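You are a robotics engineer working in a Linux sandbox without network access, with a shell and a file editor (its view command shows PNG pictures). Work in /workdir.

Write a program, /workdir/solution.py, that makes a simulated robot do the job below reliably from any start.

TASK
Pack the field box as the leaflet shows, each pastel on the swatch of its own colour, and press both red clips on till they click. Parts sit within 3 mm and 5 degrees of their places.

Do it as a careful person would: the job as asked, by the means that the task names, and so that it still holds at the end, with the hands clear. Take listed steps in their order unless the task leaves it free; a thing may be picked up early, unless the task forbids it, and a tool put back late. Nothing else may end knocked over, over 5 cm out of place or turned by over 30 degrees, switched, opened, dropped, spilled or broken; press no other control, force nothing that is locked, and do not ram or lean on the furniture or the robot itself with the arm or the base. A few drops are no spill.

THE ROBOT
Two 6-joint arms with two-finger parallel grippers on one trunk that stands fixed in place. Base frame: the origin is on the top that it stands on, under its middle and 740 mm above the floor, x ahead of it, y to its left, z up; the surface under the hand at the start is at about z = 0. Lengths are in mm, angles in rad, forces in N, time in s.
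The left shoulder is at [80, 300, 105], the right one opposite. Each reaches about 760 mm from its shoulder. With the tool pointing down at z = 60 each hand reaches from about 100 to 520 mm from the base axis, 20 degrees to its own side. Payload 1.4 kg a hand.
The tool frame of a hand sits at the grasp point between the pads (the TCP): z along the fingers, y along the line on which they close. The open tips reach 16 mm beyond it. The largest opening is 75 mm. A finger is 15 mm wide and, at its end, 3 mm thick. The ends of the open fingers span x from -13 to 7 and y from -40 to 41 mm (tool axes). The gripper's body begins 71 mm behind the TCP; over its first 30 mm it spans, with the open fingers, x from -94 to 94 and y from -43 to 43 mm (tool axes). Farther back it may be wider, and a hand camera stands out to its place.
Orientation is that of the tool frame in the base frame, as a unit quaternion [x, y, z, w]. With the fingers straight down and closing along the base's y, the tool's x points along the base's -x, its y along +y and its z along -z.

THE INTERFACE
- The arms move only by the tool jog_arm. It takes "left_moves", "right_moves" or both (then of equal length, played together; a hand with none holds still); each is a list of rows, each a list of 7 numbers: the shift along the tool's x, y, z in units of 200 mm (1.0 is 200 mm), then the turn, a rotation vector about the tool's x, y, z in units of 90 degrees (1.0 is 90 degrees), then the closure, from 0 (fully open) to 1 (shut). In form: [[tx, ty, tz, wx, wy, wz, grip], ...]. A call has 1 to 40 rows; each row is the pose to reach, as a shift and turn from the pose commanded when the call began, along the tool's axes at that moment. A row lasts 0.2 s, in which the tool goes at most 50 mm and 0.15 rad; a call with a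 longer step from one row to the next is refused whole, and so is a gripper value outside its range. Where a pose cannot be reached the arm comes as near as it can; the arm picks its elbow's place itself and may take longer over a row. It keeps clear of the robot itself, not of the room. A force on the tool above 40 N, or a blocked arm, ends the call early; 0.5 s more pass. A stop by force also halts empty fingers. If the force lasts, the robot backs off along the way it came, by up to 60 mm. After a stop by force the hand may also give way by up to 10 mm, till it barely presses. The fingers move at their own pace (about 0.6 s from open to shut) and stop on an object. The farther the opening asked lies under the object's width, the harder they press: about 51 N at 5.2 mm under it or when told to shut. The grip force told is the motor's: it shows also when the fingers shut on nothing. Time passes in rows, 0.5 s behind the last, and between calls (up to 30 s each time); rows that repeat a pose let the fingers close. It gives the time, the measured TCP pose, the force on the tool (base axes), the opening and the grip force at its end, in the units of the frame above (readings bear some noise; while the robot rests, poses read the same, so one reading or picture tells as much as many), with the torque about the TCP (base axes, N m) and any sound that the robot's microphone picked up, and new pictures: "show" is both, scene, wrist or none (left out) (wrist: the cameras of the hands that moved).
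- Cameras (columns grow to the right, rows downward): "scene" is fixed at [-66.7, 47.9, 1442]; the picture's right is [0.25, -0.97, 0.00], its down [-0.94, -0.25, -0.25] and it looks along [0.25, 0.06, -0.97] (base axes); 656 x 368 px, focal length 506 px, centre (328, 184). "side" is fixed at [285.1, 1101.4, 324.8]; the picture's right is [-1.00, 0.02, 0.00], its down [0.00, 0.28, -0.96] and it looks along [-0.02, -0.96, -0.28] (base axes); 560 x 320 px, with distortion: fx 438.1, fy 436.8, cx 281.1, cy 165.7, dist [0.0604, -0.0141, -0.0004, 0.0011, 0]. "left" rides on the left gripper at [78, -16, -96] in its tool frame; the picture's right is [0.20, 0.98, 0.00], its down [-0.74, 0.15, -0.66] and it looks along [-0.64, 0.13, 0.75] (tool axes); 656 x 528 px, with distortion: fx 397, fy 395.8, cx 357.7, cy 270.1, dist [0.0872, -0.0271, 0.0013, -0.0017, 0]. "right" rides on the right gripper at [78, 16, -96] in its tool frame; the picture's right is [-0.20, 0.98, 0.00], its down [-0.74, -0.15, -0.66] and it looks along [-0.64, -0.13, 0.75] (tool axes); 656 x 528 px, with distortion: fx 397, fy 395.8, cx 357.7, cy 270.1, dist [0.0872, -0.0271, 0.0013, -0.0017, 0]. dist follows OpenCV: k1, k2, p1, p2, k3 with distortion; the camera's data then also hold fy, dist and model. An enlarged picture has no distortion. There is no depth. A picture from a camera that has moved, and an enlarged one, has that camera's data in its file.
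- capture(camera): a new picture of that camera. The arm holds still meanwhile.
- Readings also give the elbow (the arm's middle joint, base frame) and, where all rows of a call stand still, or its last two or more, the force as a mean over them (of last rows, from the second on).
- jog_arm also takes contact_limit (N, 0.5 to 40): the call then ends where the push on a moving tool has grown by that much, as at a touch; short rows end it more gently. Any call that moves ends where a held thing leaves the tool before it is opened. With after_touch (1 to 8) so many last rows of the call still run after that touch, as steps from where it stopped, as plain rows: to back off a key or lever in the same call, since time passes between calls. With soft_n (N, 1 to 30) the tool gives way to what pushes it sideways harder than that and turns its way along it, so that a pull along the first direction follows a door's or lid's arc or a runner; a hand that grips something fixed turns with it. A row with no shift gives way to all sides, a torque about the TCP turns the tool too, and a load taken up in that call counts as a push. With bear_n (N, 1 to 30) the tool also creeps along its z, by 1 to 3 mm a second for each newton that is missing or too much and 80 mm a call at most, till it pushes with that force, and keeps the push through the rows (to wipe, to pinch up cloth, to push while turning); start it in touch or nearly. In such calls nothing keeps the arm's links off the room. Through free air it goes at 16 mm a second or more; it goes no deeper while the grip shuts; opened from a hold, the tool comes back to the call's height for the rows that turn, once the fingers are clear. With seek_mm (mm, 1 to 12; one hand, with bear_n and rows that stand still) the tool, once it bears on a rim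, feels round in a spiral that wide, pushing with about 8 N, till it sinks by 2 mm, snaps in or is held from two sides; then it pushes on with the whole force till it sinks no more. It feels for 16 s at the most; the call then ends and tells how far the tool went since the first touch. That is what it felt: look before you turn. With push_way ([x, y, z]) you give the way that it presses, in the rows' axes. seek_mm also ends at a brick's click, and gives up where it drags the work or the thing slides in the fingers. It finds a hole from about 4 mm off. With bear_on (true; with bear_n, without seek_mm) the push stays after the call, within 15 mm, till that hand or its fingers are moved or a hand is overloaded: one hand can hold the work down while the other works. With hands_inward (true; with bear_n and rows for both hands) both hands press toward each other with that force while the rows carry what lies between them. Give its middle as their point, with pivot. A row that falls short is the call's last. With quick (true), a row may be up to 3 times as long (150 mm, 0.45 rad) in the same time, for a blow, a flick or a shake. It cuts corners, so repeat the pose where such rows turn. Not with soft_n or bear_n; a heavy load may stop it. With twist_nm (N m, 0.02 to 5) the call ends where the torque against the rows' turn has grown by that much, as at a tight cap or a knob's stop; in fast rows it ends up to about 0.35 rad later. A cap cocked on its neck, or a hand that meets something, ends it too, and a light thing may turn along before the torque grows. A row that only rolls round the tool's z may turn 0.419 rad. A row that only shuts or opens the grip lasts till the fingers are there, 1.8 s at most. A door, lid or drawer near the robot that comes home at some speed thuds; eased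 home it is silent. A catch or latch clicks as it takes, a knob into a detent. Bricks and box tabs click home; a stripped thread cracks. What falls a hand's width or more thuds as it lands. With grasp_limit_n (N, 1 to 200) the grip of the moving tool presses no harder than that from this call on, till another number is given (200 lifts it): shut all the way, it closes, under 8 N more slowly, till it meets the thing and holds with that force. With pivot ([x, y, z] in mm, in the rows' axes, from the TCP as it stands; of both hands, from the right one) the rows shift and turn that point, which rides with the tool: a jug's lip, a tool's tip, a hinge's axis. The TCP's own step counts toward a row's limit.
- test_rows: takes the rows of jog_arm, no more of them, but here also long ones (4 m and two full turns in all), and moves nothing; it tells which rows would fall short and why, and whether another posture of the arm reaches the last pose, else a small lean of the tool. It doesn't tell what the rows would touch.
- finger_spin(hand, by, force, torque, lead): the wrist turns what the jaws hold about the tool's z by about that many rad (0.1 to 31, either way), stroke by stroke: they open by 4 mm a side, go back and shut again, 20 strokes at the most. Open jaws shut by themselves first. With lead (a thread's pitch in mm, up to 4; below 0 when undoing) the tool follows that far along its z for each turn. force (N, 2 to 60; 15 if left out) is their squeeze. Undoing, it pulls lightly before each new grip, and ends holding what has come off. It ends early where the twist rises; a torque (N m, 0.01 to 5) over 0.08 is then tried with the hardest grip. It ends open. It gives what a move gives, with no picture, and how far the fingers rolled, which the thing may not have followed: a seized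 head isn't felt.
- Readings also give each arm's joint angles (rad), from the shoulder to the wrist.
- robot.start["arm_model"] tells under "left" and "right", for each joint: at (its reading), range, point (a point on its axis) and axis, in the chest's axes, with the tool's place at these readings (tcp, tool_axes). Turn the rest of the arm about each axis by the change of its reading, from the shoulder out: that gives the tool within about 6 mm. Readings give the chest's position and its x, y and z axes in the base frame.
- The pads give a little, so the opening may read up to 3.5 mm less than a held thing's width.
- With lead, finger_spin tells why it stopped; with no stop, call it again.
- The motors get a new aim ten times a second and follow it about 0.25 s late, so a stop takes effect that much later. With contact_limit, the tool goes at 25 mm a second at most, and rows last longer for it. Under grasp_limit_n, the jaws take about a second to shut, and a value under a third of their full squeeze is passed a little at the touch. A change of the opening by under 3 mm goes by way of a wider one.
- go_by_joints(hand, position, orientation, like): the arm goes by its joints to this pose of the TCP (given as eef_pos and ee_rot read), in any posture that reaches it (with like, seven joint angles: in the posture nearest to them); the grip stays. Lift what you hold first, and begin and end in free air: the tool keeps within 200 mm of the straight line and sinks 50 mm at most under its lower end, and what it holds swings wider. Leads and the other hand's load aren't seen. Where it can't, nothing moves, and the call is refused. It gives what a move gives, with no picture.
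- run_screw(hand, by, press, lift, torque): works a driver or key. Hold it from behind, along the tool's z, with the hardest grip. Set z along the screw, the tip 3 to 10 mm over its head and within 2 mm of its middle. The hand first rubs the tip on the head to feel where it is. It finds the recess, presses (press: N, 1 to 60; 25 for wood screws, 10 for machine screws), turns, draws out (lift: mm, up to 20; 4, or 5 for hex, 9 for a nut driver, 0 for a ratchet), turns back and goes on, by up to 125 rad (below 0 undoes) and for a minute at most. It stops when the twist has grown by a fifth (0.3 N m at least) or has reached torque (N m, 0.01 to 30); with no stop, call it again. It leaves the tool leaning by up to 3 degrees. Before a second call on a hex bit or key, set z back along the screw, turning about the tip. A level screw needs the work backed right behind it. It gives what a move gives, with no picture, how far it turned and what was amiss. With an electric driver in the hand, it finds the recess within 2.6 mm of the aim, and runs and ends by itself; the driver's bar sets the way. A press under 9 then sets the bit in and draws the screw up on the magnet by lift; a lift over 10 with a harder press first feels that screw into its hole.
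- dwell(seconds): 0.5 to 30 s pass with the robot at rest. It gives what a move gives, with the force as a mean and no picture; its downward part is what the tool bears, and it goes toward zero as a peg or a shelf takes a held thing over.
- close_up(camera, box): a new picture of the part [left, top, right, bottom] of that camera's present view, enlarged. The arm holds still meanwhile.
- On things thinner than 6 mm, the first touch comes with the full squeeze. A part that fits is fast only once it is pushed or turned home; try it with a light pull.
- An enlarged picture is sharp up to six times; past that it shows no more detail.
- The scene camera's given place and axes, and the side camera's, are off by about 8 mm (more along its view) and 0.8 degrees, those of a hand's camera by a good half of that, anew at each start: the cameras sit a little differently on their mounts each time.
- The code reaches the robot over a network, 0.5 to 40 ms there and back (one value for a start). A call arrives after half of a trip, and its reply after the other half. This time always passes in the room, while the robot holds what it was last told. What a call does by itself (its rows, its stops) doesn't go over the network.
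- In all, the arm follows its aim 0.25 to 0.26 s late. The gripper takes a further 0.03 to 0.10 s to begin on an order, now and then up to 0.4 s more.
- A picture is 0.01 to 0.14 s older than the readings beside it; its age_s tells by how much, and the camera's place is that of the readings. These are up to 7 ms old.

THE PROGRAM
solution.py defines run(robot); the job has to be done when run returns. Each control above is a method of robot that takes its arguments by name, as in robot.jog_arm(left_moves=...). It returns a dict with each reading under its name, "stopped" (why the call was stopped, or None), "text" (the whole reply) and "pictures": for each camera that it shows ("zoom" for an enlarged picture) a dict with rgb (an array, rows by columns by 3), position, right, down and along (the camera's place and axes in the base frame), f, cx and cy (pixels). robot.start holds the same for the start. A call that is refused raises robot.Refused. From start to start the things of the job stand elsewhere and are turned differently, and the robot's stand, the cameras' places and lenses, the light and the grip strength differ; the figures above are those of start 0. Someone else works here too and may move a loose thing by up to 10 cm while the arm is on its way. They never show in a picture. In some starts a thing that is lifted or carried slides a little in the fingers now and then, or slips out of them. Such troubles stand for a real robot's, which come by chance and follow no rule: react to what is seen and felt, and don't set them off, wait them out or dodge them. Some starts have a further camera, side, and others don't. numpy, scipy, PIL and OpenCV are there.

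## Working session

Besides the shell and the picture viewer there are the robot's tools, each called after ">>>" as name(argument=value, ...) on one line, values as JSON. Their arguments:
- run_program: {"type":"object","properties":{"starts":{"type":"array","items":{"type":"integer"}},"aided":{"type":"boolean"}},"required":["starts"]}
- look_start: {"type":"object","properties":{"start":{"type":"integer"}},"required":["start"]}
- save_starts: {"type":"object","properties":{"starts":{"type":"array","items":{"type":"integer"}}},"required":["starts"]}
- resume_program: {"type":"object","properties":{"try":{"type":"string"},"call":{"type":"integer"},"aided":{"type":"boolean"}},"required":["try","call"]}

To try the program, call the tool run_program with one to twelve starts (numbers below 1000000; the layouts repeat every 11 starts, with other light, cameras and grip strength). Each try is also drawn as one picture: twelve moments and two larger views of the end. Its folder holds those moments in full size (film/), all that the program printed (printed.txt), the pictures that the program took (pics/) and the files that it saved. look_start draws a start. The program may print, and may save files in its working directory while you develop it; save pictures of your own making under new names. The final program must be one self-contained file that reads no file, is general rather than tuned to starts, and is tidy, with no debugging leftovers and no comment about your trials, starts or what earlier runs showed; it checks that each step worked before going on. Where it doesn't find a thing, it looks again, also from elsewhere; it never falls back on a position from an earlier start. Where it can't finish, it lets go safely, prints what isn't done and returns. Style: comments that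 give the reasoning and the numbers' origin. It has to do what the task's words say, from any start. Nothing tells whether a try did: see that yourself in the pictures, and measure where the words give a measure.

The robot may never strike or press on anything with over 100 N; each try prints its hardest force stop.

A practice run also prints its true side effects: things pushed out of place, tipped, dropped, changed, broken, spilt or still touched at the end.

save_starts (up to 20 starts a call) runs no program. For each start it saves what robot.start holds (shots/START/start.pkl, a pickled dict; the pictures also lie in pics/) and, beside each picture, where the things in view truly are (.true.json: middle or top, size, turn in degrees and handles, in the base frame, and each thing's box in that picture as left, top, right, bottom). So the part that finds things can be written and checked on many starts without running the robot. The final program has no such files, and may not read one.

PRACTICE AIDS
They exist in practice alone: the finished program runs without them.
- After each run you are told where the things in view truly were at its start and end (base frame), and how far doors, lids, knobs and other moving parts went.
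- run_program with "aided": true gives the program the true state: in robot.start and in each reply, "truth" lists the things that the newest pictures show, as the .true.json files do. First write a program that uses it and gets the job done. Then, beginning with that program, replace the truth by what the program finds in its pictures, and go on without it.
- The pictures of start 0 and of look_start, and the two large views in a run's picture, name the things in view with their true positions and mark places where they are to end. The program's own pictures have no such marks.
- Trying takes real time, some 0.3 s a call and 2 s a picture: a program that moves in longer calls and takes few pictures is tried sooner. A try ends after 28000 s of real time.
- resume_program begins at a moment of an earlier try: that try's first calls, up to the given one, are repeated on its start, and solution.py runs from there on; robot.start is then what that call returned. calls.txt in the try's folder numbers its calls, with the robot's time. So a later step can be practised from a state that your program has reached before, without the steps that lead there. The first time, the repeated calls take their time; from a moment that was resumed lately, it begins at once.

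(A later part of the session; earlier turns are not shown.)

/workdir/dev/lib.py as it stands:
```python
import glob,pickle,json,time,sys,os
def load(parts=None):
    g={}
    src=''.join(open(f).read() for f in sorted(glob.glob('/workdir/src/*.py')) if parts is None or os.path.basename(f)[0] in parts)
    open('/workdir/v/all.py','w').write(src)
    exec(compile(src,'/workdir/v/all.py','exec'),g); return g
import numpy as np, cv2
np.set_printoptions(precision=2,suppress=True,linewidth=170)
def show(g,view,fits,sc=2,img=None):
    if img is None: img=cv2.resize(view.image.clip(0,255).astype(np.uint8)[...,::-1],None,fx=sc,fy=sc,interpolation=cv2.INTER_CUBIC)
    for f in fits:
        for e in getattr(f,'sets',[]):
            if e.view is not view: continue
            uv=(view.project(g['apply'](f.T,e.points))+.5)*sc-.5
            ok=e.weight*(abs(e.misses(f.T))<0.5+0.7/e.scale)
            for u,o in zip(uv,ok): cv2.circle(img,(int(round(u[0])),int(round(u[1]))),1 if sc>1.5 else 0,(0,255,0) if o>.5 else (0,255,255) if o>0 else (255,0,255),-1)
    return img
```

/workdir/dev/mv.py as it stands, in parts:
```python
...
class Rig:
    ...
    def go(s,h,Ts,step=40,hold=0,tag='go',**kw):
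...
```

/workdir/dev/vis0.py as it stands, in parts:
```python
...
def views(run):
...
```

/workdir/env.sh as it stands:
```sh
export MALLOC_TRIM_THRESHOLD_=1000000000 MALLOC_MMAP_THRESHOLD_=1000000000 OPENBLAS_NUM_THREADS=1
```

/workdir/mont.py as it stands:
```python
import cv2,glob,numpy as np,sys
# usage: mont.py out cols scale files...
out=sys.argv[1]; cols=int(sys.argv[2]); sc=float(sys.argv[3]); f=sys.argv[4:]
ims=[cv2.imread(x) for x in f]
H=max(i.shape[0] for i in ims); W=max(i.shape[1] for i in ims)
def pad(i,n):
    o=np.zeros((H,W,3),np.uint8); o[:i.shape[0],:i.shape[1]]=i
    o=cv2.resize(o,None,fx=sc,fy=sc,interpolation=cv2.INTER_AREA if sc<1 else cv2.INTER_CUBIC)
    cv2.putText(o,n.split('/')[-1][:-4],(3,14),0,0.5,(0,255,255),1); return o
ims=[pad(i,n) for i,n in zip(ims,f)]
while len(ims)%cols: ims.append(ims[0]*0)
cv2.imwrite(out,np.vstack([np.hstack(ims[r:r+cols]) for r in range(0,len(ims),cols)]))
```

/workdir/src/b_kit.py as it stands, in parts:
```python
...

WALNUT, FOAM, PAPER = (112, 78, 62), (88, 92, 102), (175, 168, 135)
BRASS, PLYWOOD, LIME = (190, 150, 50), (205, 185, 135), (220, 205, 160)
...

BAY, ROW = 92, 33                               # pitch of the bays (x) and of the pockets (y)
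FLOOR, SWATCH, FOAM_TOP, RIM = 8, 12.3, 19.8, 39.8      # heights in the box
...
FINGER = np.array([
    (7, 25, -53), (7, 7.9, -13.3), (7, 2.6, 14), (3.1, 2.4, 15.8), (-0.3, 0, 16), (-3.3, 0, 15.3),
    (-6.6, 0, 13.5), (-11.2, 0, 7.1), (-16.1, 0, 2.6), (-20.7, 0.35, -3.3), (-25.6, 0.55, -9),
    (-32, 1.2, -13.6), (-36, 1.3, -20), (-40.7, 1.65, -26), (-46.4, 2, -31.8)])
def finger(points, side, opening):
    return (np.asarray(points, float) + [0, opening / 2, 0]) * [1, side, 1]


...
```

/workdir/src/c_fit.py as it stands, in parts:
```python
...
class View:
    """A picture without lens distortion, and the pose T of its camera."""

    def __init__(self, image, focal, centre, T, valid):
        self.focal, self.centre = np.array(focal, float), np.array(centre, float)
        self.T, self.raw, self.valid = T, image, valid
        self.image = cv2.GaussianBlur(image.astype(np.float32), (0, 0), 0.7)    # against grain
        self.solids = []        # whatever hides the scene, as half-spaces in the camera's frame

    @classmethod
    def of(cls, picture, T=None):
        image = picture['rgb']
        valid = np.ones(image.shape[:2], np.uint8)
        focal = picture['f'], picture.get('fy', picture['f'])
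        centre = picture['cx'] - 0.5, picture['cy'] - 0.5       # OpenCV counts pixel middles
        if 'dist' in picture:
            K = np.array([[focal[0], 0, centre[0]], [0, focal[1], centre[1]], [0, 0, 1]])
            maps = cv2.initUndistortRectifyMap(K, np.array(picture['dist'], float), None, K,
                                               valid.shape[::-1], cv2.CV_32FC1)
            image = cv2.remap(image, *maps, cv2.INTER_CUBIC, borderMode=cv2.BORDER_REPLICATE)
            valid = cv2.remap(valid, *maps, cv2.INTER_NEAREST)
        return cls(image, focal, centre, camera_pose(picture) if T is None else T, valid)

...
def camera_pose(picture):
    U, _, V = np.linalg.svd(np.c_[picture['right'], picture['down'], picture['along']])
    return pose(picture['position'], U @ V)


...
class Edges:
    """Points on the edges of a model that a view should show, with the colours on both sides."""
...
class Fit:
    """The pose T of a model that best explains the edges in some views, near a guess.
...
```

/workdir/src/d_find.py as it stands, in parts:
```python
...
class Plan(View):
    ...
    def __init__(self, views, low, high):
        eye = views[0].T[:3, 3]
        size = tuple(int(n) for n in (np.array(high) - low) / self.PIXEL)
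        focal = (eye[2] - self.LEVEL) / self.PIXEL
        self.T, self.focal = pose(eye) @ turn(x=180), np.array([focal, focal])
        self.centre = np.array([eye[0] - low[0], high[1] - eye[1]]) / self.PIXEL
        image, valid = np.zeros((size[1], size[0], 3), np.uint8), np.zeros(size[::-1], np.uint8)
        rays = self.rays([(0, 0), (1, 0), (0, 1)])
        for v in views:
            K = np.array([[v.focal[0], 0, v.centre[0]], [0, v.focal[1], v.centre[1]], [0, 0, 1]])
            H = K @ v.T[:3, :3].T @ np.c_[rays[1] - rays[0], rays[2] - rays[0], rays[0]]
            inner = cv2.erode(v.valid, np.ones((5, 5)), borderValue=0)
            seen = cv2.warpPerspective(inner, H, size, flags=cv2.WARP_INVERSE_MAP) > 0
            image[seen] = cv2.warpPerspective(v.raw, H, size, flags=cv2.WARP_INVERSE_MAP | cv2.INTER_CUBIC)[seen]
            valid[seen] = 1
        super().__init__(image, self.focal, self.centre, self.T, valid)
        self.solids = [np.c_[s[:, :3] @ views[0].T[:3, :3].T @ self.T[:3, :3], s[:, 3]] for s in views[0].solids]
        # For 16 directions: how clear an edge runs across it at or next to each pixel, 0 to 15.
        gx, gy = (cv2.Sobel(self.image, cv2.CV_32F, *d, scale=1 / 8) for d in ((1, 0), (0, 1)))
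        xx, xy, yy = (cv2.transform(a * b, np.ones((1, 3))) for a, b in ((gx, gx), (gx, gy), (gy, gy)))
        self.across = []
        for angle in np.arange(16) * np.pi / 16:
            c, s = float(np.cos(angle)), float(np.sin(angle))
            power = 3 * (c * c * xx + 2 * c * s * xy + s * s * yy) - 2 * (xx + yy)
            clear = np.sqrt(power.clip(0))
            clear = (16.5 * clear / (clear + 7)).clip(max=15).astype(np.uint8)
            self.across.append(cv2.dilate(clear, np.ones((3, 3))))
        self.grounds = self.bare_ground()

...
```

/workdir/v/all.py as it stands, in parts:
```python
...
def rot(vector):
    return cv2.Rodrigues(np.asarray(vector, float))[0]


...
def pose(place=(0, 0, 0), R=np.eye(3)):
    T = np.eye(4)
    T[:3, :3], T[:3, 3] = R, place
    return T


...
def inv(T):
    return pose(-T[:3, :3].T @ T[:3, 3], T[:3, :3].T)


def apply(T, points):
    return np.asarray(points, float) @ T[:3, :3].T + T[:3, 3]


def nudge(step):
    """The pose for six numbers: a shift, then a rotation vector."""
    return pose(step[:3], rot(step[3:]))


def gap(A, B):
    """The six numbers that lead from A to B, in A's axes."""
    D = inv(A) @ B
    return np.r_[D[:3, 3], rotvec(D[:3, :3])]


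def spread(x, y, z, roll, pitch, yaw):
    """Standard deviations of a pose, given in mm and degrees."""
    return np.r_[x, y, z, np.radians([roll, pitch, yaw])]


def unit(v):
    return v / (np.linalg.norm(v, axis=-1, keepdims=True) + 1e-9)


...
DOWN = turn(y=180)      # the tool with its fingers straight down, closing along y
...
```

View /workdir/v/a.png

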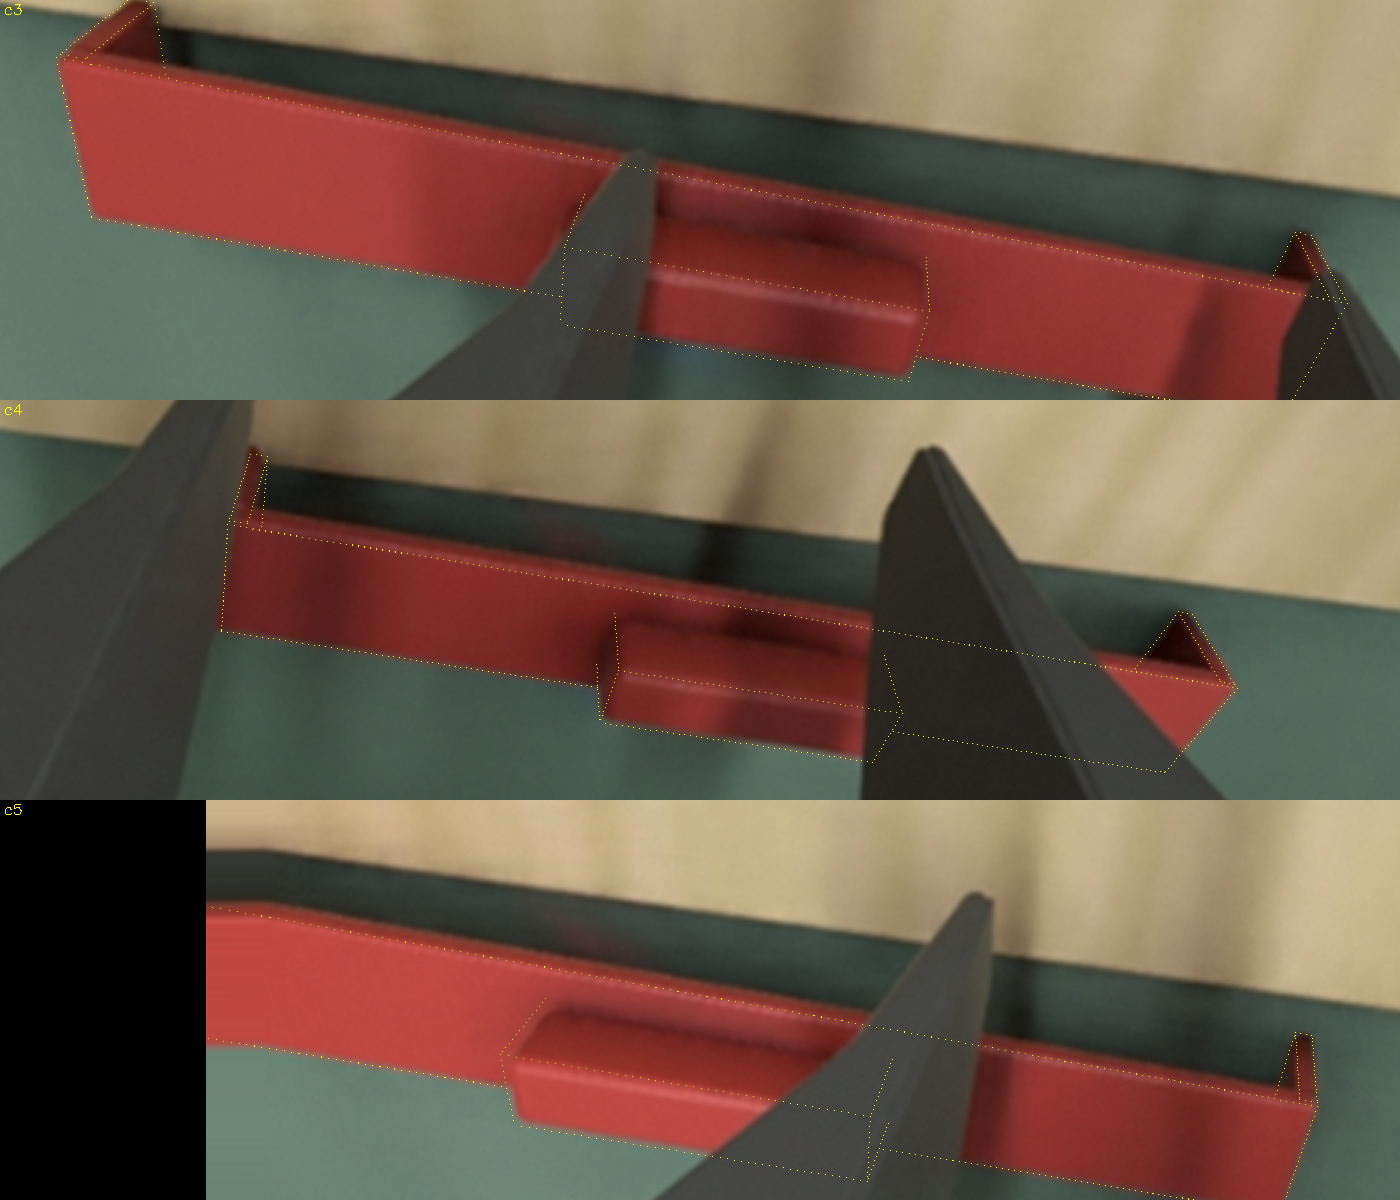

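```bash
cd /workdir; . ./env.sh
python3 - <<'E'
s=open('src/b_kit.py').read()
a=s.index("WALNUT, FOAM"); b=s.index("BAY, ROW")
s=s[:a]+'''WALNUT, FOAM, PAPER = (119, 91, 77), (87, 89, 95), (145, 133, 110)
BRASS, PLYWOOD, LIME = (180, 140, 55), (185, 164, 127), (209, 190, 156)
LINING, CLIP_RED, FINGER_GREY = (38, 38, 40), (156, 58, 55), (52, 52, 52)
PALETTE = {                                     # in the leaflet's order, bay after bay
    'pink': (212, 141, 173), 'red': (186, 50, 56), 'orange': (196, 114, 49),
    'yellow': (212, 186, 50), 'purple': (110, 65, 154), 'blue': (47, 83, 187),
    'teal': (41, 146, 151), 'green': (71, 138, 69), 'black': (41, 41, 44),
    'brown': (107, 70, 51), 'grey': (133, 134, 140), 'white': (218, 218, 215)}

'''+s[b:]
open('src/b_kit.py','w').write(s)
s=open('src/c_fit.py').read()
s=s.replace("def __init__(self, image, focal, centre, T, valid):","def __init__(self, image, focal, centre, T, valid, gain=1.0):")
s=s.replace("self.T, self.raw, self.valid = T, image, valid","self.T, self.raw, self.valid, self.gain = T, image, valid, gain")
s=s.replace("cv2.GaussianBlur(image.astype(np.float32), (0, 0), 0.7)    # against grain","cv2.GaussianBlur(image / np.float32(gain), (0, 0), 0.7)    # against grain")
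s=s.replace("def of(cls, picture, T=None):","def of(cls, picture, T=None, gain=1.0):").replace("if T is None else T, valid)","if T is None else T, valid, gain)")
open('src/c_fit.py','w').write(s)
s=open('src/d_find.py').read()
s=s.replace("self.T, valid)","self.T, valid, views[0].gain)")
open('src/d_find.py','w').write(s)
E
cat > src/e_arm.py <<'E'
# ---------------------------------------------------------------- the arms
# Joints are counted alike for both arms: swing about the base's z, three pitch joints, the
# wrist's sideways tilt and its roll. The lengths and ranges are those of the robot's arm_model.

UPPER, FORE, WRIST, HAND = 264, (245, 0, 60), 74, (-44, 0, -166.3)
LOWEST = np.array([-2.55, -1.5, 0.07, -1.5, -1.5, -2.03])
HIGHEST = np.array([2.55, 2.02, 3.02, 1.515, 1.5, 2.03])


def forward(base, q):
    """The tool's pose at these joint angles."""
    T = pose(base, rot([0, 0, q[0]])) @ pose((20, 0, 0), rot([0, q[1], 0]))
    T = T @ pose((0, 0, UPPER), rot([0, q[2] - np.pi / 2, 0])) @ pose(FORE, rot([0, q[3] - np.pi / 2, 0]))
    return T @ pose((0, 0, -WRIST), rot([q[4], 0, 0]) @ rot([0, 0, q[5]])) @ pose(HAND) @ DOWN


def inverse(base, T):
    """The joint angles for a tool pose, elbow up and whatever their ranges; None if too far."""
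    wrist = T @ DOWN @ pose(-np.array(HAND))
    x, y, z = wrist[:3, 3] - base
    swing = np.arctan2(y, x)
    M = rot([0, 0, -swing]) @ wrist[:3, :3]
    pitch = np.arctan2(M[0, 2], M[2, 2])
    out, up = np.hypot(x, y) - 20 + WRIST * np.sin(pitch), z + WRIST * np.cos(pitch)
    fore, span = np.linalg.norm(FORE), np.hypot(out, up)
    bend = (UPPER ** 2 + fore ** 2 - span ** 2) / (2 * UPPER * fore)
    if abs(bend) > 0.97:
        return None
    shoulder = np.arctan2(out, up) - np.arccos((UPPER ** 2 + span ** 2 - fore ** 2) / (2 * UPPER * span))
    elbow = np.pi - np.arccos(bend) + np.arctan2(FORE[2], FORE[0])
    return np.array([swing, shoulder, elbow, pitch - shoulder - elbow + np.pi,
                     np.arcsin(np.clip(-M[1, 2], -1, 1)), np.arctan2(M[1, 0], M[1, 1])])


def between(A, B, step):
    """Poses on the straight way from A to B, B included, at most `step` mm or 0.1 rad apart."""
    d = gap(A, B)
    count = int(max(np.linalg.norm(d[:3]) / step, np.linalg.norm(d[3:]) / 0.1)) + 1
    return [A @ nudge(d * k / count) for k in range(1, count + 1)]


def finger_edges(view, T, opening):
    """The outline of both fingers, for the tool at T."""
    eye = apply(inv(T), view.T[:3, 3])
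    points, along, outward = [], [], []
    for side in (-1, 1):
        outline, middle = finger(FINGER, side, opening), finger((-3, 3, -8), side, opening)
        for a, b in zip(outline, outline[1:]):
            count = int(np.linalg.norm(b - a) / 1.5)
            for p in np.linspace(a, b, count + 2)[1:-1]:
                normal = unit(np.cross(b - a, eye - p))
                points.append(p)
                along.append(unit(b - a))
                outward.append(normal * np.sign(normal @ (p - middle)))
    inner = np.tile(np.array(FINGER_GREY, float), (len(points), 1))
    return Edges(view, T, np.array(points), np.array(along), np.array(outward), inner, inner * np.nan)


class Arm:
    """One arm with its hand and camera. Poses given and returned are true ones, as far as the
    calibration knows: the true joint angles are the readings plus `offsets`."""

    # Each joint stops short of its aim by about this much through friction. Aims that swing
    # to both sides by a little more leave it on the mark instead.
    FRICTION = np.array([0.003, 0.008, -0.007, 0.004, 0.003, 0.004])
    CRUISE = 108        # TCP height at which a carried part clears the packed box by 15 mm

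    def __init__(self, robot, name):
        self.robot, self.name = robot, name
        self.side = 1 if name == 'left' else -1
        self.base = np.array([60, 300 * self.side, 105.0])
        self.offsets, self.gain = np.zeros(6), np.ones(3)
        self.take(robot.start)
        self.aim = self.read.copy()     # the joint angles last commanded
        self.sag = np.zeros(6)          # what an aim must add for the readings to come out right
        self.closure = 1 - self.opening / 75
        self.mount = inv(forward(self.base, self.read)) @ camera_pose(robot.start['pictures'][name])
        self.outlines = []

    def take(self, reply):
        q = reply[self.name + '_joint angles']
        self.read = np.array([-self.side * q[0], q[1], q[3], q[4],
                              self.side * (q[5] - np.pi / 2), self.side * q[6]])
        self.opening = reply[self.name + '_grip_width']
        self.reply = reply

    def tool(self, read=None):
        return forward(self.base, (self.read if read is None else read) + self.offsets)

    def joints(self, T):
        """The readings that put the tool at T, or None where it cannot go."""
        q = inverse(self.base, T)
        if q is None or (q - self.offsets < LOWEST).any() or (q - self.offsets > HIGHEST).any():
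            return None
        return q - self.offsets

    def near(self, T):
        """The readings for T, or else for a pose drawn back and leaning outward. The last pitch
        joint ends its range when a hand that points down is high or far out."""
        while (q := inverse(self.base, T)) is None:
            T = pose(unit(self.base + [0, 0, 100] - T[:3, 3]) * 5) @ T
        return (q - self.offsets).clip(LOWEST, HIGHEST)

    def rows(self, aims):
        start = inv(forward(self.base, self.aim))
        steps = [gap(np.eye(4), start @ forward(self.base, q)) for q in aims]
        return [[*map(float, s / ([200] * 3 + [np.pi / 2] * 3)), float(self.closure)] for s in steps]

    def fill(self, path):
        """The aims for these readings, with more put in where a row would be too long."""
        aims = [self.aim]
        for q in path:
            last, q = aims[-1], (q + self.sag).clip(LOWEST - 0.02, HIGHEST + 0.015)
            count = int((abs(q - last) * [650, 600, 450, 300, 300, 300]).sum() / 60) + 1
            while max(np.linalg.norm(d[:3]) / 45 + 0 for d in [gap(forward(self.base, last), forward(self.base, last + (q - last) / count))]) > 1:
                count += 1
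            aims += list(np.linspace(last, q, count + 1)[1:])
        return aims[1:]
E
cat > dev/t18.py <<'E'
from lib import *
g=load('abcde'); globals().update(g)
class R: pass
out={'left':[],'right':[]}; ims=[]
for s in range(0,22):
    r=R(); r.start=pickle.load(open(f'shots/{s}/start.pkl','rb')) if s<11 else pickle.load(open(f'runs/009_start{s}/log.pkl','rb'))[0]['r']
    for h in out:
        a=Arm(r,h); v=View.of(r.start['pictures'][h],np.eye(4)); G=inv(a.mount)
        f=Fit([v],lambda v,T:finger_edges(v,T,a.opening),G,spread(5,5,5,.6,.6,.6),reach=6)
        d=gap(pose(a.mount[:3,3]),inv(f.T)@inv(pose(R=a.mount[:3,:3]))); out[h].append(d)
        print(s,h,d[:3],np.degrees(d[3:]),round(f.support,2),end=' | ' if h=='left' else '\n')
        if s in (0,13): cv2.imwrite(f'v/f{s}{h}.png',show(g,v,[f],1.5)[250:])
for h in out: print(h,np.mean(out[h],0)*[1,1,1,57,57,57],np.std(out[h],0)*[1,1,1,57,57,57])
E
python3 dev/t18.py; python3 mont.py v/a.png 2 1 v/f0left.png v/f0right.png v/f13left.png v/f13right.png
```

```text
0 left [-0.63 -5.12  2.64] [-0.19 -0.25  0.11] 0.95 | 0 right [ 7.04  3.03 -1.89] [ 0.07 -0.36  0.01] 0.95
1 left [-0.8   0.3   0.73] [ 0.18 -0.06  0.09] 0.95 | 1 right [ 7.48  1.31 -8.82] [-0.24 -0.34  0.29] 0.93
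2 left [ 1.17  0.01 -3.38] [ 0.03 -0.14  0.19] 0.94 | 2 right [ 3.18  0.34 -6.84] [ 0.1  -0.39  0.12] 0.93
3 left [-0.93  1.12  5.6 ] [-0.23 -0.17  0.15] 0.87 | 3 right [-4.12  0.53  4.02] [ 0.2   0.1  -0.13] 0.97
4 left [-7.28 -1.37 12.32] [ 0.02 -0.42 -0.17] 0.87 | 4 right [0.36 0.64 4.89] [-0.24 -0.08  0.1 ] 0.2
5 left [ 6.1  -3.81 -1.79] [ 0.23 -0.38  0.1 ] 0.94 | 5 right [ 2.59  8.93 -1.42] [-0.09  0.17 -0.23] 0.93
6 left [-0.24 -4.83 -2.87] [ 0.57  0.06 -0.18] 0.92 | 6 right [-0.24  1.24 -2.13] [ 0.09 -0.12  0.03] 0.94
7 left [4.   4.25 5.04] [-0.12 -0.21  0.07] 0.95 | 7 right [ 5.27 -1.6  -0.  ] [ 0.11 -0.07 -0.15] 0.96
8 left [-0.99  0.08 -3.35] [0.  0.  0.2] 0.92 | 8 right [12.36  2.76 -8.84] [-0.27 -0.3   0.09] 0.92
9 left [ 4.08  1.66 -0.66] [-0.11 -0.6   0.31] 0.92 | 9 right [ 2.95  1.59 -6.47] [ 0.27 -0.32  0.05] 0.96
10 left [2.27 2.35 0.55] [ 0.17 -0.29 -0.07] 0.89 | 10 right [-3.86 -5.9   4.51] [-0.09  0.12  0.03] 0.9
11 left [ 7.07  0.29 -7.89] [-0.09 -0.26  0.09] 0.96 | 11 right [ 4.8  -3.86 -2.41] [-0.47  0.01  0.01] 0.95
12 left [-5.34  2.81  3.96] [ 0.1  -0.13  0.06] 0.95 | 12 right [-5.57 -2.75  5.31] [-0.2  -0.2   0.07] 0.95
13 left [-8.79  4.15  8.2 ] [-0.01 -0.3  -0.15] 0.95 | 13 right [-1.01  0.74  0.2 ] [-0.14 -0.18  0.14] 0.95
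14 left [ 3.85 -0.25 -3.05] [-0.04  0.11 -0.03] 0.94 | 14 right [ 3.06  5.   -1.85] [-0.01 -0.31  0.09] 0.94
15 left [-0.13  0.08 -2.62] [-0.29 -0.61  0.03] 0.93 | 15 right [0.58 2.96 3.07] [ 0.03 -0.15 -0.42] 0.93
16 left [0.5  1.19 1.36] [0.02 0.03 0.11] 0.94 | 16 right [ 6.63  1.78 -1.6 ] [-0.13  0.28  0.16] 0.95
17 left [-0.52 -2.64  4.36] [-0.33 -0.1  -0.1 ] 0.91 | 17 right [ 2.38  6.07 -2.46] [-0.1  -0.11 -0.31] 0.89
18 left [-0.2  -0.87  5.11] [ 0.36 -0.11 -0.23] 0.92 | 18 right [ 5.24 -0.23 -1.73] [-0.01  0.08  0.13] 0.96
19 left [ 6.64  1.78 -2.24] [-0.1  -0.06  0.06] 0.96 | 19 right [ 2.41 -2.91  4.96] [ 0.11 -0.06 -0.08] 0.92
20 left [ 1.89  0.34 -5.03] [-0.23 -0.04 -0.04] 0.91 | 20 right [8.17 4.9  2.73] [ 0.08 -0.05 -0.24] 0.96
21 left [-0.86  2.95  1.62] [ 0.31 -0.27 -0.15] 0.92 | 21 right [ 2.53  1.32 -4.05] [-0.21 -0.3   0.06] 0.96
left [ 0.49  0.2   0.85  0.01 -0.19  0.02] [3.97 2.51 4.65 0.22 0.19 0.14]
right [ 2.83  1.18 -0.95 -0.05 -0.12 -0.01] [4.2  3.31 4.28 0.17 0.18 0.17]
```

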